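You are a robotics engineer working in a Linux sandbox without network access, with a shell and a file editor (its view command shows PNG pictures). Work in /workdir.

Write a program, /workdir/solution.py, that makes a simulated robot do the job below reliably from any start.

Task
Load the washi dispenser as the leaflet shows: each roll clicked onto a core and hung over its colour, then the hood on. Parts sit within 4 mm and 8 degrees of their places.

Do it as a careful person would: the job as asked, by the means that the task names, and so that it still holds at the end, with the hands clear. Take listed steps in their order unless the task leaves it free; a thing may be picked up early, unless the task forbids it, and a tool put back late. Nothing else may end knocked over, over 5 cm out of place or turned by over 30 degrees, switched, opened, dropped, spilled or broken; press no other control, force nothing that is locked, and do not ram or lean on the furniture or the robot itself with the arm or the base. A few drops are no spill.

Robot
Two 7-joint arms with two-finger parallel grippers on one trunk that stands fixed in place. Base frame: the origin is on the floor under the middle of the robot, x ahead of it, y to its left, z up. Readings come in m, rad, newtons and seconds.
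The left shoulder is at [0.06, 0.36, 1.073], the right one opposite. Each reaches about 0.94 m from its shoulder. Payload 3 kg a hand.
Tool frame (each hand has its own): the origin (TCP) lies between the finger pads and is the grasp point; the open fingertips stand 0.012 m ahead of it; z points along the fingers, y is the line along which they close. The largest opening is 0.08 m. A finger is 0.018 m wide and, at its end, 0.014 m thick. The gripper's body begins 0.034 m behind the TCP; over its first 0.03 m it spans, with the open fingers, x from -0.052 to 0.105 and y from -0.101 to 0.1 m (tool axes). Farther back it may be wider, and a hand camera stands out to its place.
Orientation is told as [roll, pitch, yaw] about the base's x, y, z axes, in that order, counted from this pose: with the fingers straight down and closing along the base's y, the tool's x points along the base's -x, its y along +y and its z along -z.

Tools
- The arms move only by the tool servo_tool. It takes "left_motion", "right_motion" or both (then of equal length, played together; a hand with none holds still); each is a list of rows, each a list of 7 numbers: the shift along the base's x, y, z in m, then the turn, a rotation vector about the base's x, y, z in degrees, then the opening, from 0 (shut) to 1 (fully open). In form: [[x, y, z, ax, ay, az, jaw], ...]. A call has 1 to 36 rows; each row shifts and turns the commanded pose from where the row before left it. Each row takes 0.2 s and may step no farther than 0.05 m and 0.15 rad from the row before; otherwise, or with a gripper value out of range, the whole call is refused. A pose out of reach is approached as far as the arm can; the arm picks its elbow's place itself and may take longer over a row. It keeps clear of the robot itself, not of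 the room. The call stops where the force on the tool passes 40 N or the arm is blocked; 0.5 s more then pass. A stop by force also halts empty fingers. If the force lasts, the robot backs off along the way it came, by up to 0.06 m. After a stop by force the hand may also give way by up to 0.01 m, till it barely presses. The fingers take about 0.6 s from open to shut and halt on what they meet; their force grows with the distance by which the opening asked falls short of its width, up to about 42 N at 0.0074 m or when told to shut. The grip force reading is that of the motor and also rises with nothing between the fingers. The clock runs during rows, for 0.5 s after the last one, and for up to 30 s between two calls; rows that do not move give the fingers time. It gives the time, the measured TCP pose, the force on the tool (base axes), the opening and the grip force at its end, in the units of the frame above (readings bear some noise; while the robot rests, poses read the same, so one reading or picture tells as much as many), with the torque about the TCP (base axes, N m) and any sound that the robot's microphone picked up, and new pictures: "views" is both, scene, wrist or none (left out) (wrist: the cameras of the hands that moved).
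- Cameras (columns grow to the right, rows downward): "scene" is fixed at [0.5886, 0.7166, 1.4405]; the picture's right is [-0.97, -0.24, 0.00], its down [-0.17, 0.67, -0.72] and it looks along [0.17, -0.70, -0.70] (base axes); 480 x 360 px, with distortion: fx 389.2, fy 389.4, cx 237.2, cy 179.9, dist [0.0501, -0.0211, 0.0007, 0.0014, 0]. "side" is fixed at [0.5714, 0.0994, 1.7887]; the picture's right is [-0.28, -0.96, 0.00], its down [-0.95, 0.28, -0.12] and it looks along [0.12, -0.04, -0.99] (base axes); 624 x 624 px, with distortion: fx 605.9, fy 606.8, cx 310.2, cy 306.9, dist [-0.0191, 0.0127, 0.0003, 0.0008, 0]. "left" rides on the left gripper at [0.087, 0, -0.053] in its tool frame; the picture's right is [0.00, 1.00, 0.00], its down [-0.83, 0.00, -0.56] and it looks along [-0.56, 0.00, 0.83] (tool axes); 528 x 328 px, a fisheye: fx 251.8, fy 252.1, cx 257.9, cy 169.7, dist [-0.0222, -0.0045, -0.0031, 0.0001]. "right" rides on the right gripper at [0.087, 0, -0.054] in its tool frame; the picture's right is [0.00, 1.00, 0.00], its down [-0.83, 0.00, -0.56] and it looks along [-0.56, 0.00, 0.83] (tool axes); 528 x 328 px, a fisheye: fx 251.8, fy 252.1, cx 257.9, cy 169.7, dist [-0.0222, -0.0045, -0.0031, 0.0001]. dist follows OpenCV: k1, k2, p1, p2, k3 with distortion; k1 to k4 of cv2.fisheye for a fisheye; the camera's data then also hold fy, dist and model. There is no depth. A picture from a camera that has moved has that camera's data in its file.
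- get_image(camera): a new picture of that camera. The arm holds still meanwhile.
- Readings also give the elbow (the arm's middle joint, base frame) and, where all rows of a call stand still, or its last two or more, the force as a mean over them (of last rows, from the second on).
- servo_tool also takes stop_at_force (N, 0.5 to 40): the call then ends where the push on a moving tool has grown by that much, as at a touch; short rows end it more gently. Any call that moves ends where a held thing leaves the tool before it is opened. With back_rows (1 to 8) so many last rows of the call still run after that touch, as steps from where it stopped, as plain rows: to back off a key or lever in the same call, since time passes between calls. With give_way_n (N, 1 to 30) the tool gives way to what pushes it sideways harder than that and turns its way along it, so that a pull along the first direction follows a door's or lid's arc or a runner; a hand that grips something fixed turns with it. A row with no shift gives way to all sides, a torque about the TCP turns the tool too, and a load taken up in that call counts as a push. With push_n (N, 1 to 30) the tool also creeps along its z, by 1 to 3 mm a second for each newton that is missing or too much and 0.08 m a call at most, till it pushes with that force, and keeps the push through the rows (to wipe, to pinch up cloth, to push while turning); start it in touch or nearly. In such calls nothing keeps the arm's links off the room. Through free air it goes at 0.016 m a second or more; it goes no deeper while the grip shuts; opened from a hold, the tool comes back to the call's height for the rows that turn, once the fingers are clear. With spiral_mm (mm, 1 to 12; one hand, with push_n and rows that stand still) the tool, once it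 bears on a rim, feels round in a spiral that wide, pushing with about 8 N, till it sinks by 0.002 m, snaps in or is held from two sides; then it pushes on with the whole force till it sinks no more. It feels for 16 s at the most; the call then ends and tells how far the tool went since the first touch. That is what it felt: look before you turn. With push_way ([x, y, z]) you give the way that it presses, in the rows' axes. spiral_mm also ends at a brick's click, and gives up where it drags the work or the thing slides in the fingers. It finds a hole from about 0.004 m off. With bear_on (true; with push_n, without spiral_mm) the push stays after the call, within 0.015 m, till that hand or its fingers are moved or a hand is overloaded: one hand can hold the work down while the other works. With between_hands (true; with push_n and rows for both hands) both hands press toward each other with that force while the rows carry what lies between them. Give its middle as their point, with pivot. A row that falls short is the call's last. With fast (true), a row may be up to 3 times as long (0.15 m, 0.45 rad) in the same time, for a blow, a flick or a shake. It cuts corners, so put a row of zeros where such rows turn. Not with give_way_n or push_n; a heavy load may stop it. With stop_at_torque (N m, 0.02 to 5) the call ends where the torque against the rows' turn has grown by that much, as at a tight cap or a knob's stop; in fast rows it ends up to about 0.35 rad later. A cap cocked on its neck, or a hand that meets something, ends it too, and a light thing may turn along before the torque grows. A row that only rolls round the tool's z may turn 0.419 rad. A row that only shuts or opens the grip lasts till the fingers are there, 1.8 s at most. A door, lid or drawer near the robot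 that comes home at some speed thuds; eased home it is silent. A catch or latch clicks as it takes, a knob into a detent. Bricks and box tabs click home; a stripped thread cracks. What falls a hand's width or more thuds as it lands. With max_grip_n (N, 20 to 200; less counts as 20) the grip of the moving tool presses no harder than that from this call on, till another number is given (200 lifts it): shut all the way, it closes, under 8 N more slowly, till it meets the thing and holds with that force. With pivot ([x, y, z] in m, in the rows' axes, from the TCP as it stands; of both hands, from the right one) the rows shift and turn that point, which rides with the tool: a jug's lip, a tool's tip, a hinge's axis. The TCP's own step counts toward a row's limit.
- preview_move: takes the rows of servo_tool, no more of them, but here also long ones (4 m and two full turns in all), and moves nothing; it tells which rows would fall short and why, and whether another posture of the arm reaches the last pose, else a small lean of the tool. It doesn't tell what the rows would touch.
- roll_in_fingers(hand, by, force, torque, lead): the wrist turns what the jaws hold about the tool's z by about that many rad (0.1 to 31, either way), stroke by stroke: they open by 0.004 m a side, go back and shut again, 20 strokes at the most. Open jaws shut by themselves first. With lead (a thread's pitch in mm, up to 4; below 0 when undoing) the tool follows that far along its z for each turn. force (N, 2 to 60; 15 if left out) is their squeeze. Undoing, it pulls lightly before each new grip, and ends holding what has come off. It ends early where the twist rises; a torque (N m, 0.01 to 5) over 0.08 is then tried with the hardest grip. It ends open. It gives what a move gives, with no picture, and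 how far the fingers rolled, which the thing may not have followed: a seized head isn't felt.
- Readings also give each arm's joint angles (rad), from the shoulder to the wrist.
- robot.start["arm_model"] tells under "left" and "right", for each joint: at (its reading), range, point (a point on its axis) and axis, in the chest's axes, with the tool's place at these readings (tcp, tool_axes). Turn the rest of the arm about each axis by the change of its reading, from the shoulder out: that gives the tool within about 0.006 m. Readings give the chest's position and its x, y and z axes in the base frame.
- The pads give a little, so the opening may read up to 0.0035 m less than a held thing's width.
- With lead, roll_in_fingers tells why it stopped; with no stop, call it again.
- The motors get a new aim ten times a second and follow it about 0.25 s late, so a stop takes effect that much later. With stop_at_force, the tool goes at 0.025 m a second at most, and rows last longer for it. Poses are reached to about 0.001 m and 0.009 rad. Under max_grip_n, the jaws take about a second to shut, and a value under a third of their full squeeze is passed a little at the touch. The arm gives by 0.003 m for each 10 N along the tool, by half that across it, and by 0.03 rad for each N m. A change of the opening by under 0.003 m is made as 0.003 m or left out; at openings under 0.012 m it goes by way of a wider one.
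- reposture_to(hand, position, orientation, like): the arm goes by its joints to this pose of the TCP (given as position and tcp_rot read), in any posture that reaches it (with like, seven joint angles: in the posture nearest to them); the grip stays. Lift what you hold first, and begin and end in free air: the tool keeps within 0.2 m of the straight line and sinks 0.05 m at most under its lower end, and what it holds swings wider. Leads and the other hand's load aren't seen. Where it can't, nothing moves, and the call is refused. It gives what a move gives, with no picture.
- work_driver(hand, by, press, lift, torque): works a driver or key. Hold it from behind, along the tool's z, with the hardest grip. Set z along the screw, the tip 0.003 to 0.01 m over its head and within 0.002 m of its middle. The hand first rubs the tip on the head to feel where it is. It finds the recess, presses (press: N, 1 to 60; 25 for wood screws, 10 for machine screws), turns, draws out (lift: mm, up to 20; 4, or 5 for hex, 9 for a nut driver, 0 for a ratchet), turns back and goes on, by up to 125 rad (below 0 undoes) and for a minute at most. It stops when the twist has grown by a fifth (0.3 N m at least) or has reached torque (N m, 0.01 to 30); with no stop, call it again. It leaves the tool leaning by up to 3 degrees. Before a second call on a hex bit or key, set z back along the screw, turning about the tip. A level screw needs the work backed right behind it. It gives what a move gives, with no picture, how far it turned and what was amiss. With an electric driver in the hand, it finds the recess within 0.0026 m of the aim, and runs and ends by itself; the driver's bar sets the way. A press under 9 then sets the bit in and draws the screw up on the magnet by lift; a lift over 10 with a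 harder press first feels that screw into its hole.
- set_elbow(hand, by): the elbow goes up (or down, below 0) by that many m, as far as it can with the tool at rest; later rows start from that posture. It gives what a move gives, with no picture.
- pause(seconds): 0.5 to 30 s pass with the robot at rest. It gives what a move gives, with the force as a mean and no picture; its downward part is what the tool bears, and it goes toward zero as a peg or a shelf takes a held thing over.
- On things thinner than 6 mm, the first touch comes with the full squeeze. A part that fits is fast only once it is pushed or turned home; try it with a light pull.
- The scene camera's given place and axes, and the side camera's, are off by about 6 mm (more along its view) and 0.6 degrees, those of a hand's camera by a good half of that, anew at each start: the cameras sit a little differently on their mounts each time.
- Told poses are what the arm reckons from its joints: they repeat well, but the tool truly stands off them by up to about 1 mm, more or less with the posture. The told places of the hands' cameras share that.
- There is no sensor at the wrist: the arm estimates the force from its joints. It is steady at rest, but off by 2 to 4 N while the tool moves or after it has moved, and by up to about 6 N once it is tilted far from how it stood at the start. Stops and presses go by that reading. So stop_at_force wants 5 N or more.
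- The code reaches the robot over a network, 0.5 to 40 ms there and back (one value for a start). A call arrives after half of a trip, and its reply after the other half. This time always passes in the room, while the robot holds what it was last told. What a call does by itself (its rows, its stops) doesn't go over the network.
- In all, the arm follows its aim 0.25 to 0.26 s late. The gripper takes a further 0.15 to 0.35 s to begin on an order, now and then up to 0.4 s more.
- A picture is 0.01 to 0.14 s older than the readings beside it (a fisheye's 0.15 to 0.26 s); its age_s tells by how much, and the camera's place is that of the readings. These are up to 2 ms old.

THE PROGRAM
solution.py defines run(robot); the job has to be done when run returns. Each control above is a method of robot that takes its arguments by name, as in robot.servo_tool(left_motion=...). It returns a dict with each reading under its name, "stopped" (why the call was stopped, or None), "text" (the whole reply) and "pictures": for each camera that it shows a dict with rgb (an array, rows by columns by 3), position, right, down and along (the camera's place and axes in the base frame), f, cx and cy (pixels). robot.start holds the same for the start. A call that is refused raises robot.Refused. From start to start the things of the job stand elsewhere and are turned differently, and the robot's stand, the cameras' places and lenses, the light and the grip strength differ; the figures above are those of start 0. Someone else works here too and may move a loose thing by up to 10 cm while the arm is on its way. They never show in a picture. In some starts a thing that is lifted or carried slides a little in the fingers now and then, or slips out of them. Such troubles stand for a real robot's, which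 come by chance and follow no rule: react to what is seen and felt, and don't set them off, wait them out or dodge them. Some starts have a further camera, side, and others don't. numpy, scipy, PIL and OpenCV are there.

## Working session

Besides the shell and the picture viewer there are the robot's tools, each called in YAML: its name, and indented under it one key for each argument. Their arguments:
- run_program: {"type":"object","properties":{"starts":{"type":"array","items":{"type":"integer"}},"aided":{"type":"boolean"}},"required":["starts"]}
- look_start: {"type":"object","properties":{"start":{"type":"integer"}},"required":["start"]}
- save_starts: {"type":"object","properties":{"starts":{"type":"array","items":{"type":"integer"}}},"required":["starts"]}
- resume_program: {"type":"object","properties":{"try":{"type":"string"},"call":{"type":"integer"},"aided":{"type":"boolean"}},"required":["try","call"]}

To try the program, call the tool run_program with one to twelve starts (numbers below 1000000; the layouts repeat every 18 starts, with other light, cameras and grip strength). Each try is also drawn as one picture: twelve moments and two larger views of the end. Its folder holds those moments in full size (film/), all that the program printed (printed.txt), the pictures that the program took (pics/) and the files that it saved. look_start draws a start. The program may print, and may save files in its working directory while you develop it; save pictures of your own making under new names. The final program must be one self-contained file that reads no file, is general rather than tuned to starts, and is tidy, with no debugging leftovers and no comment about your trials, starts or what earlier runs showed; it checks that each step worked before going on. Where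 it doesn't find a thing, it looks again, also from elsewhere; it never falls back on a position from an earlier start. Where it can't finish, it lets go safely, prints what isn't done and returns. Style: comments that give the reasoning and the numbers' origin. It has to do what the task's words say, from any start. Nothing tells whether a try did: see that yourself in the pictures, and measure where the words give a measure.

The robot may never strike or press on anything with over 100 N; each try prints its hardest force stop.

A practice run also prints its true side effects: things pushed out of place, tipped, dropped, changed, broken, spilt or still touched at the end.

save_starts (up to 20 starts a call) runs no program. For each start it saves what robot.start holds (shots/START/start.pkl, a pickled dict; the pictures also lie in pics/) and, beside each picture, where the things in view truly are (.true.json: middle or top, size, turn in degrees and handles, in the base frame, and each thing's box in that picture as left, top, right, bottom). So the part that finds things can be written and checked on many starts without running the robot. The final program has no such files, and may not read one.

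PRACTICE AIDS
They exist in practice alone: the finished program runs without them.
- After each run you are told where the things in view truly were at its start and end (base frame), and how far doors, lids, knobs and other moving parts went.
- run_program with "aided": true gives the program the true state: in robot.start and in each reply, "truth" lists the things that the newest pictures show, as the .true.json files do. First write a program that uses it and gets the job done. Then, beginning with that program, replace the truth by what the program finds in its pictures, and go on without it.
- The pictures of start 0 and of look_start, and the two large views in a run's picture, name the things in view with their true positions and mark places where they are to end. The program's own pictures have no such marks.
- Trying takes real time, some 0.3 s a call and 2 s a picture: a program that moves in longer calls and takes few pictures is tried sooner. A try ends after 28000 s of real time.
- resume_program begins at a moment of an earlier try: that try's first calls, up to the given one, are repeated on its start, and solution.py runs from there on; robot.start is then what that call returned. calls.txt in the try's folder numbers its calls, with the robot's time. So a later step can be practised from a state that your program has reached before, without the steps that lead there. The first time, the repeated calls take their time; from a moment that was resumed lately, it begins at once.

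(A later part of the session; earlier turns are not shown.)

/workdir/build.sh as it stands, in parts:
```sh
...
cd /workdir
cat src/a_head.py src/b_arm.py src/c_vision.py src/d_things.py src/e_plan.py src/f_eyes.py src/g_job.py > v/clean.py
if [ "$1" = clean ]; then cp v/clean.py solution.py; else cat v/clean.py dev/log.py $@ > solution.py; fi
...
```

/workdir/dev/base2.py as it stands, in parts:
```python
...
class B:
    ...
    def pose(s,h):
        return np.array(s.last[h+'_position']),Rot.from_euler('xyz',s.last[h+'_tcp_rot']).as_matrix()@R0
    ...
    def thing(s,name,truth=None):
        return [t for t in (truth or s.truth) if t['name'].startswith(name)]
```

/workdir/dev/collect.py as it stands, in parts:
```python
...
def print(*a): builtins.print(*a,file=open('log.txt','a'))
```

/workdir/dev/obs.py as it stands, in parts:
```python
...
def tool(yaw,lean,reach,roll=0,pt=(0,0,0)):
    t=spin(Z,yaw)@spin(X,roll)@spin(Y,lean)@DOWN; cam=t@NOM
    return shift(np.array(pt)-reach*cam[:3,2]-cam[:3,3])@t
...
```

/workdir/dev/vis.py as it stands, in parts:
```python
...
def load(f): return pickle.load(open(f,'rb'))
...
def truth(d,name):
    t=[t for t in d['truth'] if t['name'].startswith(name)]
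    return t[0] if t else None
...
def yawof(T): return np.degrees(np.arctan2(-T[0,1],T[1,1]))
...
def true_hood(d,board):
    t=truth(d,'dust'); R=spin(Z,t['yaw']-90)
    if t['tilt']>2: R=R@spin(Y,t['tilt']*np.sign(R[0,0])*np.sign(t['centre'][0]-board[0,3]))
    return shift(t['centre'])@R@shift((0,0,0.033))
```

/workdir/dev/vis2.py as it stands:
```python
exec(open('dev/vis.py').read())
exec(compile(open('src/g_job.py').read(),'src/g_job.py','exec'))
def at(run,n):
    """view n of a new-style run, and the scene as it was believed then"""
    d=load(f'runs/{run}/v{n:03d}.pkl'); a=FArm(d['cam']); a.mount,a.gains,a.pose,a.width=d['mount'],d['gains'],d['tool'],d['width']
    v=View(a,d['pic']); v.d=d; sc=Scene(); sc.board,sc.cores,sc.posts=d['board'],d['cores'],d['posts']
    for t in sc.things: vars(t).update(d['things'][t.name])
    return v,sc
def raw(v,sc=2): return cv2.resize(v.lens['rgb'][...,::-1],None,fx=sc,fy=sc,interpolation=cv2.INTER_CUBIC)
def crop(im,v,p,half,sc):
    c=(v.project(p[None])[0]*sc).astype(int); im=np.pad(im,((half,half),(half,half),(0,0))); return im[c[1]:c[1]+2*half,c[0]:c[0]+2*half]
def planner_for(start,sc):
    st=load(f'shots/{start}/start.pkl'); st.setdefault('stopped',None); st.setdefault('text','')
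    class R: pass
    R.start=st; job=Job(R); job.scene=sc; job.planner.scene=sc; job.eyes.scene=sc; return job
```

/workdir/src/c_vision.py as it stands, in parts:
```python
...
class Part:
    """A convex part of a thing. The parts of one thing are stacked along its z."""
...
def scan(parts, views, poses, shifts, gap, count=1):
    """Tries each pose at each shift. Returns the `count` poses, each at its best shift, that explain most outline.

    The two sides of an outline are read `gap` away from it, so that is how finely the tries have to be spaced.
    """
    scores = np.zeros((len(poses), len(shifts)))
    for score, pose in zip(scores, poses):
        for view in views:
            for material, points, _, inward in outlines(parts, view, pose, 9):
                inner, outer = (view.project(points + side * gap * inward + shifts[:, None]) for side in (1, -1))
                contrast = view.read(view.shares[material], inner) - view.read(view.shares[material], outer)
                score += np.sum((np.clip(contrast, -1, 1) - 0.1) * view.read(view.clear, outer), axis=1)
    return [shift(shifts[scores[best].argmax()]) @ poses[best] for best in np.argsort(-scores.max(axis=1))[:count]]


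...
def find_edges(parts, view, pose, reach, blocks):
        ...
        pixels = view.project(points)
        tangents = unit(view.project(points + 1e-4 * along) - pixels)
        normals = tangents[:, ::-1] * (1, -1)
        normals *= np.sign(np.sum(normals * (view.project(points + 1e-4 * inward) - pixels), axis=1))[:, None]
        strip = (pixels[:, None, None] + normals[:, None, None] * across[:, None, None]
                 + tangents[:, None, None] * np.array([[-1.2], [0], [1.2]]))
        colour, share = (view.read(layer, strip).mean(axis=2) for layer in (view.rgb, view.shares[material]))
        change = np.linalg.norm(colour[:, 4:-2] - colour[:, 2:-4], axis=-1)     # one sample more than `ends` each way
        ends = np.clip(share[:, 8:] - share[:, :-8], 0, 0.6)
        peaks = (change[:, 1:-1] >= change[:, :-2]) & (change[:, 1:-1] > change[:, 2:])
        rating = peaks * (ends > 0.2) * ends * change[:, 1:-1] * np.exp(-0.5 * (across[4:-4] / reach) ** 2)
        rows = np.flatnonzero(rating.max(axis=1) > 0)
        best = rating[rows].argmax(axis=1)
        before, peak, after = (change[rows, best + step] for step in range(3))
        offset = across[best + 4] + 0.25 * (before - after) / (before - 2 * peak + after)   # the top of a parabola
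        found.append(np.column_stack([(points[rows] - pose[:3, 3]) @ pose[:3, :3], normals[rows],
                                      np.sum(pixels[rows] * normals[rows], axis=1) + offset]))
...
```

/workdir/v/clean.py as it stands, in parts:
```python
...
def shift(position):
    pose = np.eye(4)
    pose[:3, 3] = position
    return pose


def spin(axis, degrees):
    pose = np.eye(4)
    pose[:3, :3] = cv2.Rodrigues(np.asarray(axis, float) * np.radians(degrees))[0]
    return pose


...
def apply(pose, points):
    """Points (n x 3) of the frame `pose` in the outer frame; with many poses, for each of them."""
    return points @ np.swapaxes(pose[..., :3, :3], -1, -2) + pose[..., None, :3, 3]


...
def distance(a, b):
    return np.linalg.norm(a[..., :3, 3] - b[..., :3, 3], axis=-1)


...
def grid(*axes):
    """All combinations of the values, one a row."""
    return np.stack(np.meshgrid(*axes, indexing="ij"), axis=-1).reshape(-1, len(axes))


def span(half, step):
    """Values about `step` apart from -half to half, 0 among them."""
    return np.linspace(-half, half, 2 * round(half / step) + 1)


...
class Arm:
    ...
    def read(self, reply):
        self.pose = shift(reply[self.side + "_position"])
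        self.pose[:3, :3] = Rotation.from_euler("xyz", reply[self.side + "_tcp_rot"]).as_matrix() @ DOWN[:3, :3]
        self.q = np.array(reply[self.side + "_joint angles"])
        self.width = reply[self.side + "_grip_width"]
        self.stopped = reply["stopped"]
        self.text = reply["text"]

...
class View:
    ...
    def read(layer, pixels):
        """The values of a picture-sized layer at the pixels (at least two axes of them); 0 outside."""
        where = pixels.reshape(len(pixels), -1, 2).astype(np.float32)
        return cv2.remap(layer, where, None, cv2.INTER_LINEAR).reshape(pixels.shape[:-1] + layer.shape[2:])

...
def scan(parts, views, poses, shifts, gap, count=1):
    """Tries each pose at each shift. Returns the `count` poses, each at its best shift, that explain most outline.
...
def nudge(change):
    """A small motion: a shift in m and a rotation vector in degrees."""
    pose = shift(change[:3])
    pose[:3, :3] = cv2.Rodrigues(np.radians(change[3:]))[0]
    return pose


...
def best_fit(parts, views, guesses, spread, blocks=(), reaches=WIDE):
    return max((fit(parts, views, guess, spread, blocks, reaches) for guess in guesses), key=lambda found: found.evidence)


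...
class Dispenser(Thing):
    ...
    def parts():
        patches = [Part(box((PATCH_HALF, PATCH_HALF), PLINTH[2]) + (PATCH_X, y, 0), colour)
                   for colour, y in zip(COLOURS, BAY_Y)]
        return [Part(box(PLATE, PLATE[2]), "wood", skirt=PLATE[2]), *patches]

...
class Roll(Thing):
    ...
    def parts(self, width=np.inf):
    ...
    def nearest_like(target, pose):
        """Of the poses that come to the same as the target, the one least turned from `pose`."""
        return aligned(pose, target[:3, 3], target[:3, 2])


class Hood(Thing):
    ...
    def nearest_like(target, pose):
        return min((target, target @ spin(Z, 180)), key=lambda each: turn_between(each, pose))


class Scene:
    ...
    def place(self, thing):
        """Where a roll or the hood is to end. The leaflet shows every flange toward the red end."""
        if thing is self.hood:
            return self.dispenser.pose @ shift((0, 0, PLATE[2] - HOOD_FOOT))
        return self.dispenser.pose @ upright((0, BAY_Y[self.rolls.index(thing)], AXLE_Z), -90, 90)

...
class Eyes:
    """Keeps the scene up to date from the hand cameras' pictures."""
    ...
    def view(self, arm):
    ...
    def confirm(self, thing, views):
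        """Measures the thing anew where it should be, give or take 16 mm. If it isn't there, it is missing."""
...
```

View /workdir/v/m.png

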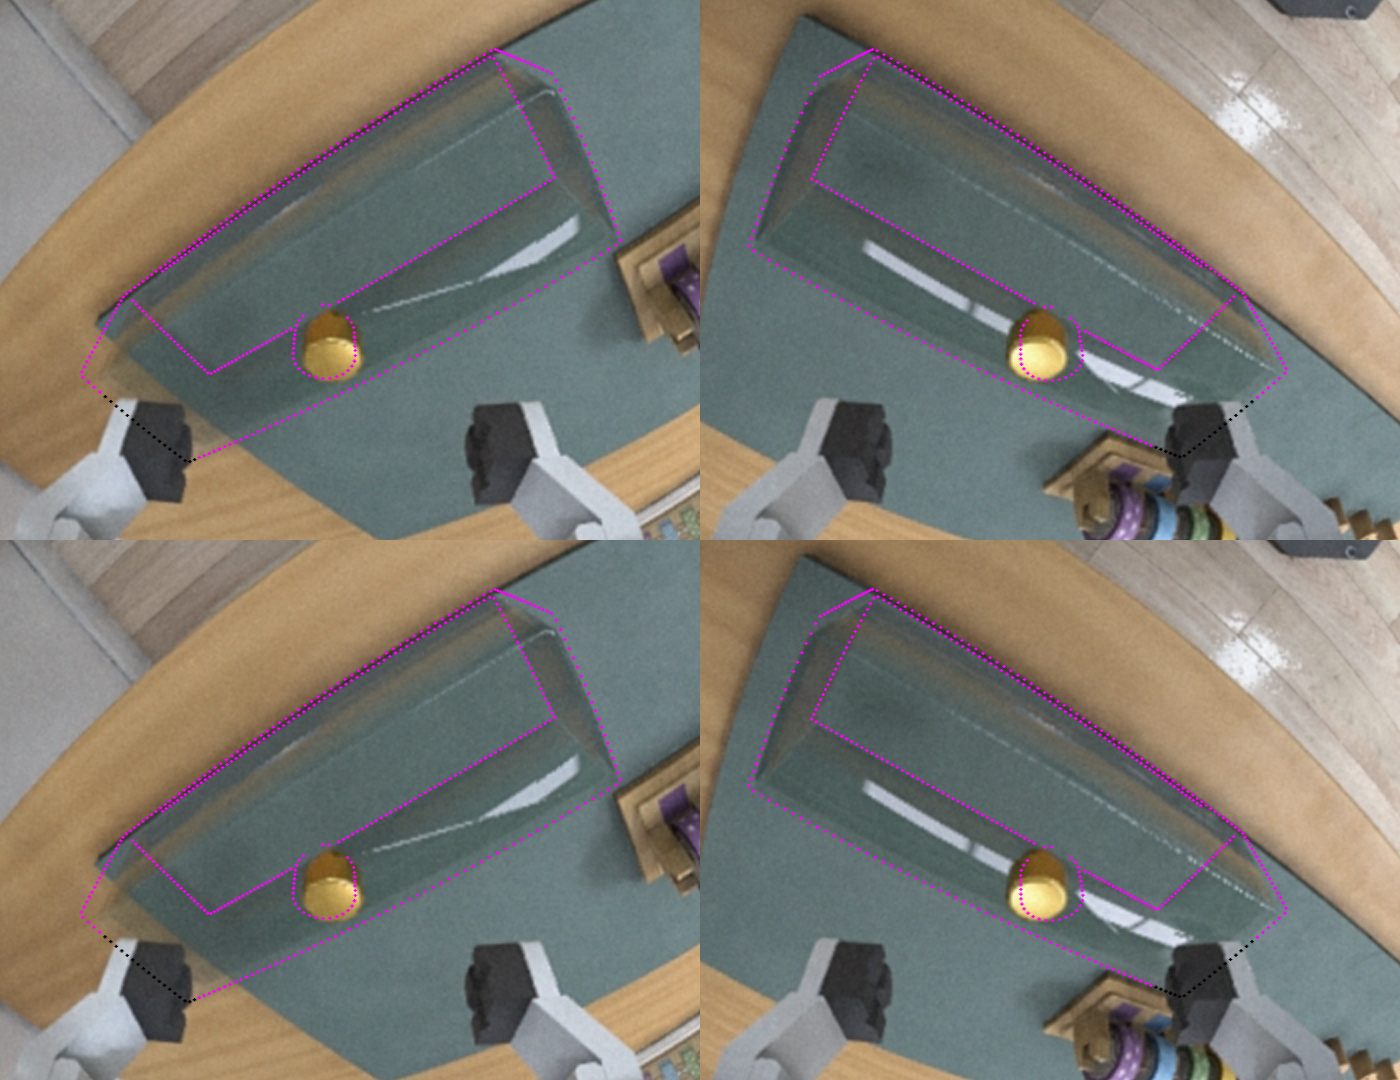

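```bash
cd /workdir && mkdir -p v/bak5 && cp src/*.py v/bak5/ && cat > v/hoodset.py <<'E'
exec(open('dev/vis2.py').read())
import re
pairs=[];hands=[]
for run in sorted(glob.glob('runs/01[478]_*')+glob.glob('runs/020_*')):
    L=open(run+'/log.txt').read().split('\n'); r=run[5:]; last=[]
    for i,l in enumerate(L):
        m=re.match(r'  view (\d+) (\S*)',l)
        if m: last.append((int(m[1]),m[2]))
        if l.startswith('    confirm hood') and 'look_around' in last[-1][1] and 'look_around' in last[-2][1] and 'err' in l: pairs.append((r,last[-2][0],last[-1][0]))
        if l.startswith('    in_hand hood') and 'err' in l: hands.append((r,last[-1][0]))
pickle.dump((pairs,hands),open('v/hoodset.pkl','wb')); print(len(pairs),len(hands))
E
cat > v/t8.py <<'E'
exec(open('dev/vis2.py').read())
pairs,hands=load('v/hoodset.pkl')
if len(sys.argv)>1: exec(open(sys.argv[1]).read())
rng=np.random.default_rng(0); R=[]
for r,a,b in pairs:
    (v1,sc),(v2,_)=at(r,a),at(r,b); V=[v1,v2]; hood=sc.hood
    t=truth(v2.d,'dust'); T=true_hood(v2.d,sc.board); T=Hood.nearest_like(T,hood.pose); eyes=Eyes(None,[],sc); p0=hood.pose; out=[]
    if distance(T,sc.place(hood))<0.03: continue
    for k in range(4):
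        hood.pose=p0 if k==0 else T@nudge(rng.normal(size=6)*(2*MM,2*MM,2*MM,1,2,1.5))
        FS=[]; f0=fit
        def fit(*a,**k):
            f=f0(*a,**k)
            if len(a[0])>2: FS.append(f)
            return f
        ok=eyes.confirm(hood,V); fit=f0; f=max(FS,key=lambda f:f.evidence); P=f.pose
        foot=lambda P:apply(P,np.array([[0,0,HOOD_FOOT]]))[0]
        e=(distance(P,T)*1000,np.linalg.norm((foot(P)-foot(T))[:2])*1000,abs((yawof(P)-yawof(T)+90)%180-90),f.agreement); R.append(e); out.append(e)
    out=np.array(out)
    if out[:,:2].max()>2.2 or out[:,2].max()>0.8 or out[:,3].min()<0.5: print(r,a,'tilt',t['tilt'],'knob',out[:,0].round(1),'foot',out[:,1].round(1),'yaw',out[:,2].round(1),'ag',out[:,3].round(2))
R=np.array(R); print(len(R),'median',np.median(R,0).round(2),'p90',np.percentile(R,90,axis=0).round(2),'max',R.max(0).round(2),'min ag',R[:,3].min().round(2),np.percentile(R[:,3],10).round(2))
E
export OMP_NUM_THREADS=1 OPENBLAS_NUM_THREADS=1; python v/hoodset.py; time python v/t8.py
```

```text
35 56
014_start1 61 tilt 6 knob [2.4 2.4 2.4 2.4] foot [0.4 0.4 0.3 0.4] yaw [0.2 0.2 0.2 0.2] ag [0.79 0.79 0.79 0.79]
014_start3 67 tilt 0 knob [0.6 2.5 7.3 6.7] foot [0.4 1.3 1.6 1.1] yaw [0.5 2.2 2.  1.7] ag [0.5  0.53 0.55 0.5 ]
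020_start3 110 tilt 0 knob [0.9 1.8 0.9 0.9] foot [0.9 1.  0.9 0.9] yaw [0.5 2.  0.5 0.5] ag [0.55 0.56 0.55 0.55]
020_start7 143 tilt 0 knob [ 7.2  0.2 10.3  7.2] foot [3.2 0.4 1.3 3.2] yaw [1.4 0.3 1.3 1.4] ag [0.68 0.61 0.75 0.7 ]
020_start7 154 tilt 0 knob [9.4 0.7 0.7 0.7] foot [4.7 0.6 0.6 0.6] yaw [6.6 0.  0.  0. ] ag [0.5  0.74 0.74 0.74]
020_start7 159 tilt 0 knob [0.3 0.6 0.6 0.6] foot [4.7 0.8 0.8 0.8] yaw [6.1 0.1 0.1 0.1] ag [0.55 0.76 0.76 0.76]
020_start7 170 tilt 0 knob [1.  0.3 0.3 0.4] foot [1.6 0.  0.1 0.1] yaw [6.1 0.6 0.6 0.6] ag [0.51 0.72 0.72 0.72]
020_start7 181 tilt 0 knob [0.3 0.5 0.5 0.5] foot [0.5 0.5 0.5 0.5] yaw [6.1 0.4 0.4 0.4] ag [0.53 0.72 0.73 0.73]
020_start7 192 tilt 0 knob [0.9 0.4 0.4 0.4] foot [0.8 0.4 0.4 0.4] yaw [7.3 0.5 0.5 0.5] ag [0.53 0.73 0.73 0.73]
020_start8 111 tilt 12 knob [ 7.6 21.3  3.  12.6] foot [10.4 17.4  3.7 10.1] yaw [0.1 2.2 0.6 3. ] ag [0.55 0.5  0.34 0.44]
140 median [0.91 0.82 0.22 0.73] p90 [2.43 1.54 0.68 0.77] max [21.31 17.38  7.34  0.79] min ag 0.34 0.55
real	0m19.765s
user	0m19.586s
sys	0m0.072s
```

```bash
cd /workdir && export OMP_NUM_THREADS=1 OPENBLAS_NUM_THREADS=1; cat > v/x1.py <<'E'
s=open('src/c_vision.py').read()
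LIM=float(sys.argv[2])
s=s.replace("ends = np.clip(share[:, 8:] - share[:, :-8], 0, 0.6)","ends = share[:, 8:] - share[:, :-8]; ends = np.clip(ends, 0, 0.6) * (ends < LIM)")
s=s.replace("(np.clip(contrast, -1, 1) - 0.1)","(np.clip(contrast, -1, 1) * (abs(contrast) < LIM) - 0.1)")
exec(s)
BOARD_PARTS = [Part(box(BOARD_HALF, 0, -BOARD_THICK), "wood", side=-1)]
E
(python v/t8.py v/x1.py 1.5 > v/o1.txt; python v/t8.py v/x1.py 1.1 >v/o3.txt) & python v/t8.py v/x1.py 2.2 > v/o2.txt; wait; for f in 3 1 2; do cat v/o$f.txt; echo; done
```

```text
014_start0 82 tilt 0 knob [1.1 1.1 1.1 1.1] foot [1.2 1.2 1.2 1.1] yaw [0.3 0.3 0.3 0.4] ag [0.4 0.4 0.4 0.4]
014_start1 61 tilt 6 knob [2.6 4.3 6.1 2.6] foot [0.3 7.5 7.7 0.3] yaw [0.1 1.5 0.4 0.1] ag [0.35 0.31 0.3  0.35]
014_start3 67 tilt 0 knob [0.8 0.8 0.7 0.8] foot [2.5 2.5 1.2 2.5] yaw [1.1 1.  2.2 1. ] ag [0.33 0.33 0.29 0.33]
014_start5 66 tilt 0 knob [0.9 0.9 0.9 0.9] foot [0.8 0.8 0.8 0.8] yaw [0.  0.1 0.1 0.1] ag [0.43 0.43 0.43 0.43]
014_start6 66 tilt 0 knob [1.5 3.7 5.  4.9] foot [1.2 7.4 7.9 7.7] yaw [0.7 0.1 0.1 0.6] ag [0.34 0.43 0.47 0.46]
017_start12 65 tilt 0 knob [2.6 0.4 2.7 2.7] foot [2.9 0.6 2.9 3. ] yaw [0.6 0.1 0.7 0.7] ag [0.42 0.36 0.41 0.41]
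017_start13 60 tilt 8 knob [0.5 0.5 0.5 0.5] foot [0.4 0.4 0.4 0.4] yaw [0.2 0.2 0.2 0.2] ag [0.47 0.48 0.48 0.48]
017_start14 77 tilt 0 knob [0.7 0.7 0.7 0.7] foot [0.6 0.6 0.6 0.6] yaw [0.2 0.2 0.2 0.2] ag [0.44 0.44 0.44 0.44]
017_start15 63 tilt 0 knob [1.  1.  6.  1.1] foot [1.  1.1 1.  1.1] yaw [0.4 0.4 1.4 0.4] ag [0.4  0.4  0.34 0.4 ]
017_start16 63 tilt 6 knob [1.  1.4 1.6 4.3] foot [2.9 1.6 5.8 5.6] yaw [1.5 0.3 1.4 0.2] ag [0.34 0.33 0.33 0.32]
017_start17 77 tilt 0 knob [0.8 0.8 0.8 0.8] foot [0.1 0.1 0.1 0.1] yaw [0.1 0.1 0.1 0.1] ag [0.48 0.47 0.47 0.48]
017_start4 84 tilt 0 knob [0.8 0.9 0.8 0.8] foot [1.  0.8 1.  1.2] yaw [0.1 3.9 0.1 0.3] ag [0.45 0.32 0.45 0.43]
017_start7 70 tilt 0 knob [1.1 4.5 1.  1.1] foot [0.6 5.8 0.6 0.6] yaw [0.2 2.3 0.2 0.3] ag [0.35 0.28 0.34 0.35]
017_start8 65 tilt 8 knob [0.4 0.3 5.3 0.6] foot [0.9 0.9 6.2 1.5] yaw [0.3 0.3 0.1 1.1] ag [0.36 0.36 0.33 0.33]
017_start9 59 tilt 0 knob [3.6 4.1 4.9 4.2] foot [4.3 4.4 4.3 4.3] yaw [0.3 0.5 0.3 0. ] ag [0.39 0.4  0.41 0.41]
018_start1 120 tilt 6 knob [1.1 1.  1.1 0.9] foot [1.1 1.2 1.1 1.2] yaw [0.1 0.1 0.1 0.1] ag [0.44 0.44 0.44 0.44]
018_start10 87 tilt 0 knob [1.4 1.4 1.3 1.3] foot [1.1 1.1 1.  1.1] yaw [0. 0. 0. 0.] ag [0.38 0.38 0.38 0.38]
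018_start10 95 tilt 0 knob [2.  1.8 2.  2.3] foot [4.6 4.5 4.6 4.6] yaw [0.6 0.6 0.6 0.6] ag [0.34 0.32 0.34 0.35]
018_start5 76 tilt 0 knob [0.7 0.7 0.7 0.7] foot [0.6 0.6 0.6 0.6] yaw [0. 0. 0. 0.] ag [0.43 0.43 0.43 0.43]
020_start3 110 tilt 0 knob [0.6 0.7 1.3 0.5] foot [1.9 1.8 1.7 1.9] yaw [1.1 1.1 4.2 1. ] ag [0.29 0.3  0.24 0.3 ]
020_start7 143 tilt 0 knob [ 0.8  1.  12.4  0.8] foot [0.8 1.9 2.7 0.8] yaw [0.1 2.8 1.2 0.1] ag [0.49 0.36 0.35 0.49]
020_start7 159 tilt 0 knob [0.6 0.5 0.5 0.5] foot [0.7 0.8 0.8 0.8] yaw [3.4 0.1 0.1 0.1] ag [0.32 0.52 0.52 0.52]
020_start7 170 tilt 0 knob [0.9 0.7 0.7 0.9] foot [0.5 0.3 0.3 0.4] yaw [2.6 0.5 0.5 0.5] ag [0.32 0.51 0.51 0.52]
020_start7 181 tilt 0 knob [0.6 0.4 0.4 0.4] foot [0.5 0.6 0.6 0.4] yaw [3.7 0.5 0.5 0.4] ag [0.32 0.5  0.5  0.49]
020_start7 192 tilt 0 knob [0.9 0.5 0.6 0.3] foot [0.3 0.5 0.6 0.4] yaw [5.4 0.5 0.5 0. ] ag [0.32 0.53 0.53 0.52]
020_start7 200 tilt 0 knob [0.7 0.8 0.7 0.8] foot [0.5 0.5 0.5 0.6] yaw [0.3 0.4 0.4 0.4] ag [0.51 0.5  0.5  0.5 ]
020_start8 103 tilt 8 knob [0.7 4.6 0.7 0.7] foot [0.5 6.4 0.5 0.5] yaw [0.  0.8 0.  0.1] ag [0.35 0.28 0.35 0.35]
020_start8 111 tilt 12 knob [8.9 3.5 3.8 7.3] foot [9.7 5.1 4.9 5.9] yaw [0.9 2.4 2.2 2.6] ag [0.43 0.21 0.29 0.26]
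140 median [0.88 0.92 0.25 0.43] p90 [4.12 4.63 1.4  0.56] max [12.4   9.72  5.38  0.62] min ag 0.21 0.32

014_start1 61 tilt 6 knob [2.5 2.5 2.5 2.5] foot [0.4 0.4 0.4 0.4] yaw [0.2 0.2 0.2 0.2] ag [0.53 0.53 0.53 0.53]
014_start3 67 tilt 0 knob [0.5 0.7 0.7 0.8] foot [0.4 2.3 1.9 2.3] yaw [0.4 1.2 1.6 1.2] ag [0.37 0.39 0.38 0.39]
017_start16 63 tilt 6 knob [1.5 1.5 1.5 5. ] foot [1.6 1.6 1.6 5.9] yaw [0.3 0.3 0.3 0.7] ag [0.46 0.46 0.45 0.38]
017_start9 59 tilt 0 knob [3.  2.9 3.  3. ] foot [4.1 4.  3.9 4.1] yaw [0.5 0.6 0.5 0.6] ag [0.42 0.43 0.43 0.42]
018_start10 87 tilt 0 knob [1.4 1.4 1.4 1.4] foot [1.1 1.1 1.1 1.1] yaw [0.1 0.1 0.1 0.1] ag [0.46 0.45 0.46 0.46]
018_start10 95 tilt 0 knob [0.9 1.3 0.9 1.2] foot [0.4 2.  0.4 2. ] yaw [0.5 0.9 0.5 0.9] ag [0.45 0.4  0.46 0.4 ]
020_start3 110 tilt 0 knob [0.8 0.9 1.  0.7] foot [1.6 1.6 1.4 1.6] yaw [1.3 1.4 1.7 1.3] ag [0.4  0.4  0.39 0.4 ]
020_start7 143 tilt 0 knob [0.7 0.6 9.2 0.7] foot [0.7 0.6 0.5 0.7] yaw [0.1 0.1 0.4 0.1] ag [0.56 0.56 0.5  0.56]
020_start7 159 tilt 0 knob [0.6 0.6 0.6 0.6] foot [1.9 0.7 0.7 0.7] yaw [3.5 0.2 0.2 0.2] ag [0.38 0.65 0.65 0.65]
020_start7 170 tilt 0 knob [0.8 0.6 0.7 0.7] foot [0.2 0.3 0.3 0.3] yaw [2.8 0.5 0.5 0.5] ag [0.36 0.62 0.62 0.62]
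020_start7 181 tilt 0 knob [0.3 0.5 0.5 0.5] foot [6.5 0.5 0.5 0.5] yaw [6.  0.4 0.4 0.4] ag [0.35 0.62 0.62 0.62]
020_start7 192 tilt 0 knob [0.9 0.7 0.7 0.7] foot [0.2 0.6 0.6 0.6] yaw [5.4 0.5 0.5 0.5] ag [0.35 0.62 0.62 0.62]
020_start8 111 tilt 12 knob [ 7.4  9.3  1.7 13.7] foot [10.5  3.4  3.7 12.7] yaw [0.1 3.  1.2 1.1] ag [0.42 0.3  0.32 0.22]
140 median [0.83 0.78 0.23 0.61] p90 [1.52 1.95 0.88 0.67] max [13.66 12.72  5.96  0.69] min ag 0.22 0.4

014_start1 61 tilt 6 knob [2.4 2.4 2.4 2.4] foot [0.4 0.4 0.4 0.4] yaw [0.2 0.2 0.2 0.2] ag [0.77 0.77 0.77 0.77]
014_start3 67 tilt 0 knob [0.7 0.5 0.4 0.7] foot [0.5 1.9 0.3 0.5] yaw [0.5 1.4 0.4 0.5] ag [0.48 0.41 0.46 0.47]
020_start3 110 tilt 0 knob [0.8 0.8 0.8 0.8] foot [0.7 1.5 1.5 0.8] yaw [0.5 1.4 1.4 0.5] ag [0.43 0.45 0.45 0.43]
020_start7 143 tilt 0 knob [ 0.4  0.5 10.2  0.3] foot [0.5 0.5 1.1 0.5] yaw [0.  0.  1.3 0. ] ag [0.59 0.59 0.63 0.6 ]
020_start7 154 tilt 0 knob [10.2  0.7  0.7  0.7] foot [4.5 0.6 0.6 0.6] yaw [6.6 0.  0.  0. ] ag [0.42 0.72 0.73 0.73]
020_start7 159 tilt 0 knob [0.3 0.6 0.6 0.6] foot [4.6 0.8 0.8 0.8] yaw [6.  0.1 0.1 0.1] ag [0.42 0.72 0.72 0.72]
020_start7 170 tilt 0 knob [0.9 0.4 0.4 0.3] foot [1.6 0.1 0.1 0. ] yaw [6.2 0.6 0.6 0.6] ag [0.45 0.68 0.69 0.69]
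020_start7 181 tilt 0 knob [0.3 0.5 0.5 0.5] foot [0.6 0.5 0.5 0.5] yaw [6.1 0.4 0.4 0.4] ag [0.45 0.69 0.69 0.69]
020_start7 192 tilt 0 knob [1.  0.5 0.4 0.5] foot [0.9 0.5 0.4 0.5] yaw [7.3 0.5 0.5 0.5] ag [0.43 0.7  0.69 0.7 ]
020_start8 111 tilt 12 knob [ 7.6  2.6  1.7 12.3] foot [10.3  5.2  4.2 11.1] yaw [0.1 2.6 0.2 1.7] ag [0.52 0.27 0.25 0.29]
140 median [0.81 0.81 0.22 0.69] p90 [1.54 1.55 0.53 0.75] max [12.26 11.08  7.31  0.78] min ag 0.25 0.47
```

```bash
cd /workdir && export OMP_NUM_THREADS=1 OPENBLAS_NUM_THREADS=1; cat > v/x2.py <<'E'
exec(open('v/x1.py').read())
SP=float(sys.argv[3]); RE=eval(sys.argv[4]); CNT=int(sys.argv[5])
def confirm(self,thing,views):
    knob=thing.knob(views,thing.pose[:3,3]).pose
    at=shift(knob[:3,3]-thing.pose[:3,3])@thing.pose
    poses=[at@spin(Z,yaw)@spin(Y,tilt) for yaw,tilt in grid(span(10,1),span(10,2))]
    gs=scan(thing.parts()[:2],views,poses,np.zeros((1,3)),2*MM,count=CNT)
    best_fit(thing.parts(),views,[at,*gs],(SP,SP,SP,2,4,2),reaches=RE)
Eyes.confirm=confirm
E
(python v/t8.py v/x2.py 99 0.15 WIDE 3 > v/o1.txt; python v/t8.py v/x2.py 2.8 0.15 NARROW 3 >v/o3.txt) & (python v/t8.py v/x2.py 99 0.15 NARROW 3 > v/o2.txt;python v/t8.py v/x2.py 99 0.4 NARROW 3 > v/o4.txt); wait; for f in 1 2 3 4; do cat v/o$f.txt; echo; done
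```

```text
014_start1 61 tilt 6 knob [2.5 2.5 2.5 2.5] foot [0.3 0.3 0.3 0.3] yaw [0.2 0.2 0.2 0.2] ag [0.78 0.78 0.78 0.78]
014_start3 67 tilt 0 knob [0.5 0.7 0.6 0.5] foot [0.4 1.6 1.6 0.4] yaw [0.4 1.9 1.9 0.4] ag [0.5  0.51 0.51 0.51]
020_start7 143 tilt 0 knob [0.8 0.7 0.7 0.7] foot [3. 3. 3. 3.] yaw [1.1 1.1 1.1 1.1] ag [0.63 0.63 0.63 0.63]
020_start8 111 tilt 12 knob [7.4 7.2 7.2 7.2] foot [10.5  4.   7.2  5.4] yaw [0.1 2.5 3.  1. ] ag [0.55 0.36 0.3  0.29]
140 median [0.8  0.74 0.25 0.74] p90 [1.44 1.53 0.51 0.77] max [ 7.4  10.51  2.95  0.79] min ag 0.29 0.57

014_start1 61 tilt 6 knob [2.5 2.5 2.5 2.5] foot [0.3 0.4 0.3 0.3] yaw [0.2 0.2 0.2 0.2] ag [0.79 0.78 0.78 0.79]
014_start3 67 tilt 0 knob [0.6 0.7 0.7 0.7] foot [0.4 1.5 1.6 1.4] yaw [0.4 2.  1.9 1.9] ag [0.5  0.52 0.51 0.5 ]
017_start16 63 tilt 6 knob [1.5 1.5 1.5 1.5] foot [1.5 1.5 1.5 1.7] yaw [0.3 0.3 0.3 1.7] ag [0.74 0.74 0.74 0.52]
020_start3 110 tilt 0 knob [0.8 0.8 0.7 0.8] foot [0.9 0.8 2.4 0.9] yaw [0.5 0.5 2.4 0.5] ag [0.55 0.55 0.44 0.55]
020_start7 143 tilt 0 knob [0.8 0.8 0.7 0.7] foot [3.  3.  2.9 3. ] yaw [1.1 1.1 1.1 1.1] ag [0.63 0.63 0.63 0.63]
020_start8 111 tilt 12 knob [7.2 7.2 7.2 7.2] foot [10.8  4.2  7.3  9. ] yaw [0.1 2.5 3.  2.1] ag [0.53 0.36 0.31 0.26]
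140 median [0.79 0.75 0.25 0.74] p90 [1.44 1.59 0.56 0.77] max [ 7.24 10.78  2.97  0.79] min ag 0.26 0.57

014_start1 61 tilt 6 knob [2.5 2.5 2.5 2.5] foot [0.3 0.4 0.3 0.3] yaw [0.2 0.2 0.2 0.2] ag [0.78 0.78 0.78 0.79]
014_start3 67 tilt 0 knob [0.6 0.6 0.5 0.5] foot [0.4 0.4 0.4 0.3] yaw [0.4 0.4 0.4 0.4] ag [0.49 0.48 0.48 0.49]
017_start16 63 tilt 6 knob [1.5 1.5 1.5 1.5] foot [1.5 1.5 1.5 1.7] yaw [0.3 0.3 0.3 1.7] ag [0.73 0.73 0.73 0.52]
020_start7 143 tilt 0 knob [0.8 0.8 0.7 0.8] foot [0.7 2.9 2.9 0.8] yaw [0.1 1.1 1.1 0.3] ag [0.6  0.59 0.6  0.61]
020_start8 111 tilt 12 knob [7.3 7.2 7.2 7.2] foot [10.7  4.8  7.7  8.2] yaw [0.1 2.8 3.1 2.2] ag [0.51 0.33 0.3  0.26]
140 median [0.79 0.71 0.25 0.73] p90 [1.44 1.4  0.5  0.77] max [ 7.26 10.74  3.1   0.79] min ag 0.26 0.56

014_start1 61 tilt 6 knob [2.4 2.5 2.4 2.4] foot [0.3 0.4 0.3 0.4] yaw [0.2 0.2 0.2 0.2] ag [0.79 0.78 0.79 0.79]
014_start3 67 tilt 0 knob [0.5 0.4 0.3 0.5] foot [0.4 1.7 1.6 1.3] yaw [0.5 1.9 1.9 1.9] ag [0.51 0.51 0.51 0.5 ]
017_start16 63 tilt 6 knob [1.6 1.5 1.5 1.6] foot [1.5 1.5 1.5 1.7] yaw [0.3 0.3 0.3 1.7] ag [0.74 0.74 0.74 0.53]
020_start3 110 tilt 0 knob [1.2 1.3 0.8 1.2] foot [1.1 1.  2.4 1. ] yaw [1.9 2.  2.4 2. ] ag [0.56 0.55 0.44 0.55]
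020_start7 143 tilt 0 knob [0.9 0.9 0.8 0.9] foot [3.1 3.1 3.1 3.1] yaw [1.1 1.1 1.1 1.1] ag [0.64 0.64 0.64 0.63]
020_start8 111 tilt 12 knob [7.5 7.3 7.2 7.1] foot [15.   4.2  7.5  8.8] yaw [1.4 2.4 2.9 2. ] ag [0.55 0.36 0.31 0.26]
140 median [0.83 0.79 0.24 0.73] p90 [1.54 1.67 1.05 0.77] max [ 7.54 14.98  2.94  0.79] min ag 0.26 0.56
```

```bash
cd /workdir && awk '/view 18[0-9] /{f=1} f' runs/020_start7/log.txt | grep -v -E "^  view|hung|confirm .* roll" | cut -c1-190 | head -60; grep -E "hood|lower [0-9.]* !" runs/020_start14/log.txt | tail -22 | cut -c1-150
```

```text
    confirm dispenser True ag 0.98 sight 0.42 (0.6848 -0.0248 0.7491 t0) moved 0.5 mm 0.0 deg err [-0.2  0.2  0.1] tilt 0 dyaw 0.6
    confirm hood True ag 0.53 sight 0.95 (0.5659 -0.2460 0.8207 t0) moved 2.0 mm 1.5 deg err [-0.2 -0.1 -0.3] tilt 0 dyaw -6.1
PLAN t=1571 cover hood 0.3s BY_KNOB left cost 1.7 (0.566 -0.246 0.822 yaw -20 th 0 sl -0) -> (0.685 -0.025 0.830 yaw -15 th -0 sl -0) h 0.895
    confirm hood True ag 0.55 sight 0.96 (0.5660 -0.2460 0.8206 t0) moved 0.2 mm 0.1 deg err [-0.2 -0.2 -0.4] tilt 0 dyaw -6.1
      play left 1 12 aim [ 0.566  -0.246   0.8223] err [-0.6 -0.   0.1] F [1.3, -0.9, 2.9] w 0.0462  
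      play left 1 aim [ 0.566  -0.246   0.8223] err [-0.6 -0.   0. ] F [0.9, -0.9, 2.9] w 0.0192  
    in_hand hood ag 0.30 slid [-0.4  0.6  1.5] turned 3.0 err [-2.1  0.3  0.2] tilt 1 dyaw -7.4
    confirm dispenser True ag 0.99 sight 0.39 (0.6846 -0.0247 0.7491 t0) moved 0.2 mm 0.0 deg err [-0.4  0.3  0.1] tilt 0 dyaw 0.5
      play left 3 6 aim [ 0.6841 -0.0247  0.8263] err [0.5 0.  7.6] F [0.6, -0.8, 1.9] w 0.0191 ['stopped in row 3 (left hand): the force on the tool changed by as much as was asked; the c']
    lower 3.6 !!!
    in_hand hood ag 0.32 slid [-1.2  0.6  2.1] turned 1.7 err [-1.6  1.   0.5] tilt 0 dyaw -5.6
    confirm dispenser True ag 0.96 sight 0.42 (0.6845 -0.0250 0.7488 t0) moved 0.5 mm 0.0 deg err [-0.5 -0.  -0.2] tilt 0 dyaw -0.4
      play left 3 6 aim [ 0.6839 -0.0251  0.8261] err [0.5 0.1 7.9] F [0.6, -0.2, 2.1] w 0.0191 ['stopped in row 3 (left hand): the force on the tool changed by as much as was asked; the c']
    lower 3.9 !!!
    in_hand hood ag 0.33 slid [-1.4  0.6  2.3] turned 0.9 err [-2.1  1.   1.3] tilt 0 dyaw -6.4
    confirm dispenser True ag 0.96 sight 0.42 (0.6845 -0.0247 0.7489 t0) moved 0.3 mm 0.0 deg err [ 0.5  0.3 -0.1] tilt 0 dyaw -0.3
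      play left 3 6 aim [ 0.686  -0.0246  0.8261] err [-1.2  0.1  8.1] F [1.0, -0.9, 1.7] w 0.0191 ['stopped in row 3 (left hand): the force on the tool changed by as much as was asked; the 
    lower 4.1 !!!
    in_hand hood ag 0.32 slid [-1.2  0.6  2.2] turned 1.8 err [-1.2  1.3  1.2] tilt 0 dyaw -5.4
    confirm dispenser True ag 0.98 sight 0.42 (0.6845 -0.0249 0.7487 t0) moved 0.3 mm 0.0 deg err [ 0.5  0.1 -0.3] tilt 0 dyaw -0.3
      play left 3 6 aim [ 0.6819 -0.0251  0.8259] err [ 1.  -0.4  8.1] F [-0.6, -0.1, 2.3] w 0.0191 ['stopped in row 3 (left hand): the force on the tool changed by as much as was asked; the
    lower 4.1 !!!
    in_hand hood ag 0.31 slid [-0.4  0.4  1.6] turned 1.1 err [-0.6  0.6 -0.1] tilt 0 dyaw -5.7
    confirm dispenser True ag 0.96 sight 0.42 (0.6843 -0.0249 0.7489 t0) moved 0.2 mm 0.0 deg err [ 0.3  0.1 -0.1] tilt 0 dyaw -0.1
      play left 3 6 aim [ 0.6836 -0.0229  0.8261] err [-0.4 -0.5  9.6] F [0.7, -2.1, 0.5] w 0.0191 ['stopped in row 3 (left hand): the force on the tool changed by as much as was asked; the 
    lower 5.6 !!!
    in_hand hood ag 0.32 slid [-1.1  0.5  2. ] turned 0.6 err [-0.8  0.8  1. ] tilt 1 dyaw -4.9
    confirm dispenser True ag 1.00 sight 0.40 (0.6841 -0.0239 0.7490 t0) moved 1.0 mm 0.0 deg err [ 0.1  0.1 -0. ] tilt 0 dyaw -0.3
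      play left 3 6 aim [ 0.6837 -0.0259  0.8262] err [-0.1  0.8  9. ] F [-0.7, 1.0, 1.8] w 0.0191 ['stopped in row 3 (left hand): the force on the tool changed by as much as was asked; the 
    lower 5.0 !!!
      play left 1 6 aim [ 0.5654 -0.246   0.8183] err [ 0.2 -0.6  3.6] F [0.6, -0.4, 2.4] w 0.0191 ['stopped in row 1 (left hand): the force on the tool changed by as much as was asked; the 
    lower -0.4 
    confirm dispenser True ag 0.97 sight 0.42 (0.6841 -0.0238 0.7488 t0) moved 0.2 mm 0.0 deg err [ 0.1  0.2 -0.2] tilt 0 dyaw -0.2
    confirm hood True ag 0.53 sight 0.95 (0.5667 -0.2466 0.8205 t1) moved 0.6 mm 1.3 deg err [ 0.1  0.1 -0.5] tilt 0 dyaw -7.3
PLAN t=1649 cover hood 0.3s BY_KNOB left cost 1.7 (0.567 -0.247 0.822 yaw -170 th -1 sl 0) -> (0.684 -0.024 0.830 yaw -165 th -0 sl -0) h 0.895
    confirm hood !!! LOST ag 0.44 sight 0.97 (0.5667 -0.2466 0.8205 t1) ([0.566, -0.247, 0.788], 0)
    !! pick failed hood
    !!! missing after bring hood
    search hood 1.8s (0.5663 -0.2466 0.8206 t0) ag 0.90 sight 1.00 ev 275 err [ 0.2  0.3 -0.4] tilt 0 dyaw -0.4 ([0.566, -0.247, 0.788], 0)
    search hood 3.5s (0.5660 -0.2471 0.8209 t0) ag 0.84 sight 1.00 ev 516 err [ 0.1 -0.  -0.1] tilt 0 dyaw -0.2 ([0.566, -0.247, 0.788], 0)
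    confirm dispenser True ag 0.96 sight 0.40 (0.6841 -0.0237 0.7491 t0) moved 0.3 mm 0.0 deg err [0.1 0.3 0.1] tilt 0 dyaw -0.3
    confirm hood True ag 0.74 sight 0.96 (0.5665 -0.2468 0.8207 t0) moved 0.6 mm 0.3 deg err [ 0.4  0.3 -0.3] tilt 0 dyaw -0.4
PLAN t=1695 cover hood 0.3s BY_KNOB left cost 1.7 (0.567 -0.247 0.822 yaw -173 th -0 sl -0) -> (0.684 -0.024 0.830 yaw -175 th 0 sl 0) h 0.895
    confirm hood True ag 0.70 sight 0.97 (0.5665 -0.2469 0.8207 t0) moved 0.1 mm 0.1 deg err [ 0.5  0.2 -0.3] tilt 0 dyaw -0.4
      play left 1 12 aim [ 0.5665 -0.2469  0.8224] err [-0.2  0.4  0.1] F [0.8, -0.6, 2.2] w 0.0461  
      play left 1 aim [ 0.5665 -0.2469  0.8224] err [-0.4 -0.5  0. ] F [1.1, 0.1, 1.8] w 0.0193  
    in_hand hood ag 0.58 slid [ 0.1 -0.9  0.8] turned 0.3 err [-0.  -0.4  0.5] tilt 0 dyaw -0.1
    confirm dispenser True ag 0.97 sight 0.12 (0.6841 -0.0237 0.7491 t0) moved 0.0 mm 0.0 deg err [0.1 0.3 0.1] tilt 0 dyaw -0.3
      play left 3 6 aim [ 0.6836 -0.0233  0.8255] err [ 0.2 -0.5  4. ] F [2.0, -0.7, 3.2] w 0.0193 ['stopped in row 3 (left hand): the force on the tool changed by as much as was asked; the 
    lower -0.0 
    knob [ 0.7  0.1 -2.2] ag 0.77
DONE t=1734 cpu 159 views 205
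    !!! missing after bring hood
    search hood 1.9s (0.6939 -0.2260 0.8211 t0) ag 0.92 sight 1.00 ev 294 err [-1.3 -1.   0.1] tilt 0 dyaw -0.2 ([0.695, -0.225, 0.788], 0)
    search hood 3.6s (0.6939 -0.2261 0.8201 t0) ag 0.85 sight 1.00 ev 510 err [-1.1 -1.1 -0.9] tilt 0 dyaw -0.2 ([0.695, -0.225, 0.788], 0)
    confirm hood True ag 0.70 sight 0.95 (0.6943 -0.2256 0.8202 t0) moved 0.6 mm 0.1 deg err [-0.8 -0.7 -0.8] tilt 0 dyaw -0.2
PLAN t=1415 cover hood 0.3s BY_KNOB right cost 1.2 (0.694 -0.226 0.822 yaw -1 th 0 sl -0) -> (0.738 0.025 0.829 yaw 0 th -0 sl -0) h 0.894
    confirm hood True ag 0.69 sight 0.97 (0.6941 -0.2257 0.8201 t0) moved 0.2 mm 0.0 deg err [-0.9 -0.7 -0.9] tilt 0 dyaw -0.2
    in_hand hood ag 0.31 slid [-0.7  0.   0.6] turned 0.7 err [ 0.5 -0.6 -0.6] tilt 0 dyaw -2.9
    lower 4.5 !!!
    in_hand hood ag 0.30 slid [-1.1  0.1  0.7] turned 2.5 err [ 0.9 -0.  -0.2] tilt 0 dyaw -3.1
    lower 4.6 !!!
    in_hand hood ag 0.30 slid [-0.7  0.   0.5] turned 2.6 err [ 1.2 -0.5 -1.1] tilt 0 dyaw -3.8
    lower 4.3 !!!
    in_hand hood ag 0.28 slid [-0.9  0.2  0.6] turned 3.9 err [2.2 0.1 0.1] tilt 0 dyaw -3.4
    lower 4.4 !!!
    in_hand hood ag 0.34 slid [-1.6 -0.   1.7] turned 4.1 err [-3.  -0.4  0.5] tilt 0 dyaw -3.8
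    lower 36.3 !!!
    in_hand hood ag 0.26 slid [-1.1 -0.2  1.5] turned 1.7 err [-1.6  0.2  0.1] tilt 2 dyaw -3.9
    lower 37.3 !!!
    confirm hood True ag 0.73 sight 0.95 (0.6930 -0.2252 0.8206 t0) moved 1.4 mm 0.3 deg err [-0.9 -0.3 -0.4] tilt 0 dyaw 0.2
PLAN t=1489 cover hood 0.2s BY_KNOB right cost 1.6 (0.693 -0.225 0.822 yaw 23 th -0 sl -0) -> (0.738 0.025 0.830 yaw 20 th 0 sl 0) h 0.895
    confirm hood True ag 0.70 sight 0.96 (0.6930 -0.2256 0.8203 t0) moved 0.5 mm 0.1 deg err [-0.9 -0.6 -0.7] tilt 0 dyaw 0.2
    in_hand hood ag 0.53 slid [0.5 0.5 0.9] turned 0.6 err [-0.5 -0.6 -0. ] tilt 0 dyaw 0.4
```

```bash
cd /workdir && export OMP_NUM_THREADS=1 OPENBLAS_NUM_THREADS=1; cat > v/t9.py <<'E'
exec(open('dev/vis2.py').read())
pairs,hands=load('v/hoodset.pkl')
if len(sys.argv)>1: exec(open(sys.argv[1]).read())
rng=np.random.default_rng(0); R=[]; t0=time.process_time()
for r,a in hands:
    v,sc=at(r,a); hood=sc.hood; t=truth(v.d,'dust')
    if t['tilt']>1: continue
    T=shift(t['centre'])@spin(Z,t['yaw']-90)@shift((0,0,0.033)); out=[]
    for k in range(4):
        yaw=(0,0,rng.uniform(-5,5),rng.uniform(-5,5))[k]
        held=np.linalg.inv(v.tool)@T; G=shift(held[:3,3]+rng.normal(size=3)*0.4*MM)@spin(Y,rng.normal()*1.0*(k%2))@shift(-held[:3,3])@held@spin(Z,yaw+rng.normal()*0.25)
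        f=hood.in_hand(v,G); P=f.pose if f.agreement>0.35 else v.tool@G
        foot=lambda P:apply(P,np.array([[0,0,HOOD_FOOT]]))[0]
        e=(np.linalg.norm((foot(P)-foot(T))[:2])*1000,abs((yawof(P)-yawof(T)+90)%180-90),f.agreement); out.append(e)
    out=np.array(out); R.append(out)
    if '-v' in sys.argv and (out[:,0].max()>2.2 or out[:,1].max()>0.9): print(r,a,'foot',out[:,0].round(1),'yaw',out[:,1].round(1),'ag',out[:,2].round(2))
R=np.array(R)
for name,S in(('still',R[:,:2]),('yawed',R[:,2:])):
    S=S.reshape(-1,3); print(name,len(S),'median',np.median(S,0).round(2),'p90',np.percentile(S,90,axis=0).round(2),'max',S.max(0).round(2),'bad',((S[:,0]+1.75*S[:,1])>3).mean().round(2))
print('%.2f s each'%((time.process_time()-t0)/R.shape[0]/4))
E
cat > v/x3.py <<'E'
exec(open('v/x1.py').read())
CNT=int(sys.argv[3]); MARG=float(sys.argv[4])
def in_hand(self, view, held):
    guess, = scan(KNOB_PARTS, [view], [view.tool @ held], grid((0,), (0,), np.arange(-12, 3) * MM), 1.5 * MM)
    guess = fit(KNOB_PARTS, [view], guess, (0.4, 0.4, 2, 0, 0, 0), reaches=NARROW).pose
    swings = [guess @ spin(held[1, :3], swing)@spin(Z,yaw) for swing,yaw in grid(span(4, 0.5),span(6,0.75))]
    others = scan(self.parts(), [view], swings, np.zeros((1, 3)), MM, count=CNT)
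    sp=(0.6, 0.6, 0.6, 0.4, 0.6, 0.4)
    a=fit(self.parts(), [view], guess, sp, reaches=NARROW)
    b=best_fit(self.parts(), [view], others, sp, reaches=NARROW)
    return b if b.agreement>a.agreement+MARG else a
Hood.in_hand=in_hand
E
(python v/t9.py > v/o1.txt; python v/t9.py v/x1.py 2.6 >v/o2.txt; python v/t9.py v/x3.py 99 4 0 >v/o3.txt) & (python v/t9.py v/x3.py 2.6 4 0 -v > v/o4.txt); wait; for f in 1 2 3 4; do cat v/o$f.txt; echo; done
```

```text
still 92 median [0.7  0.23 0.62] p90 [1.29 0.43 0.68] max [1.61 0.55 0.72] bad 0.0
yawed 92 median [0.7  2.17 0.39] p90 [1.53 4.42 0.63] max [4.78 4.74 0.7 ] bad 0.62
0.09 s each

still 92 median [0.7  0.24 0.61] p90 [1.29 0.44 0.68] max [1.61 0.55 0.71] bad 0.0
yawed 92 median [0.69 2.11 0.39] p90 [1.6  4.44 0.62] max [5.12 4.95 0.7 ] bad 0.61
0.09 s each

still 92 median [0.7  0.23 0.62] p90 [1.29 0.44 0.68] max [1.61 0.57 0.72] bad 0.0
yawed 92 median [0.7  0.25 0.62] p90 [1.3  0.47 0.68] max [2.08 4.72 0.72] bad 0.03
0.52 s each

017_start13 63 foot [1.4 1.3 2.1 2. ] yaw [0.2 0.  1.5 1.4] ag [0.47 0.44 0.41 0.42]
020_start14 153 foot [0.7 0.6 0.6 0.6] yaw [0.2 0.2 4.7 0.2] ag [0.49 0.5  0.33 0.5 ]
still 92 median [0.7  0.24 0.61] p90 [1.29 0.45 0.68] max [1.61 0.57 0.71] bad 0.0
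yawed 92 median [0.7  0.25 0.61] p90 [1.3  0.5  0.68] max [2.08 4.72 0.71] bad 0.03
0.52 s each
```

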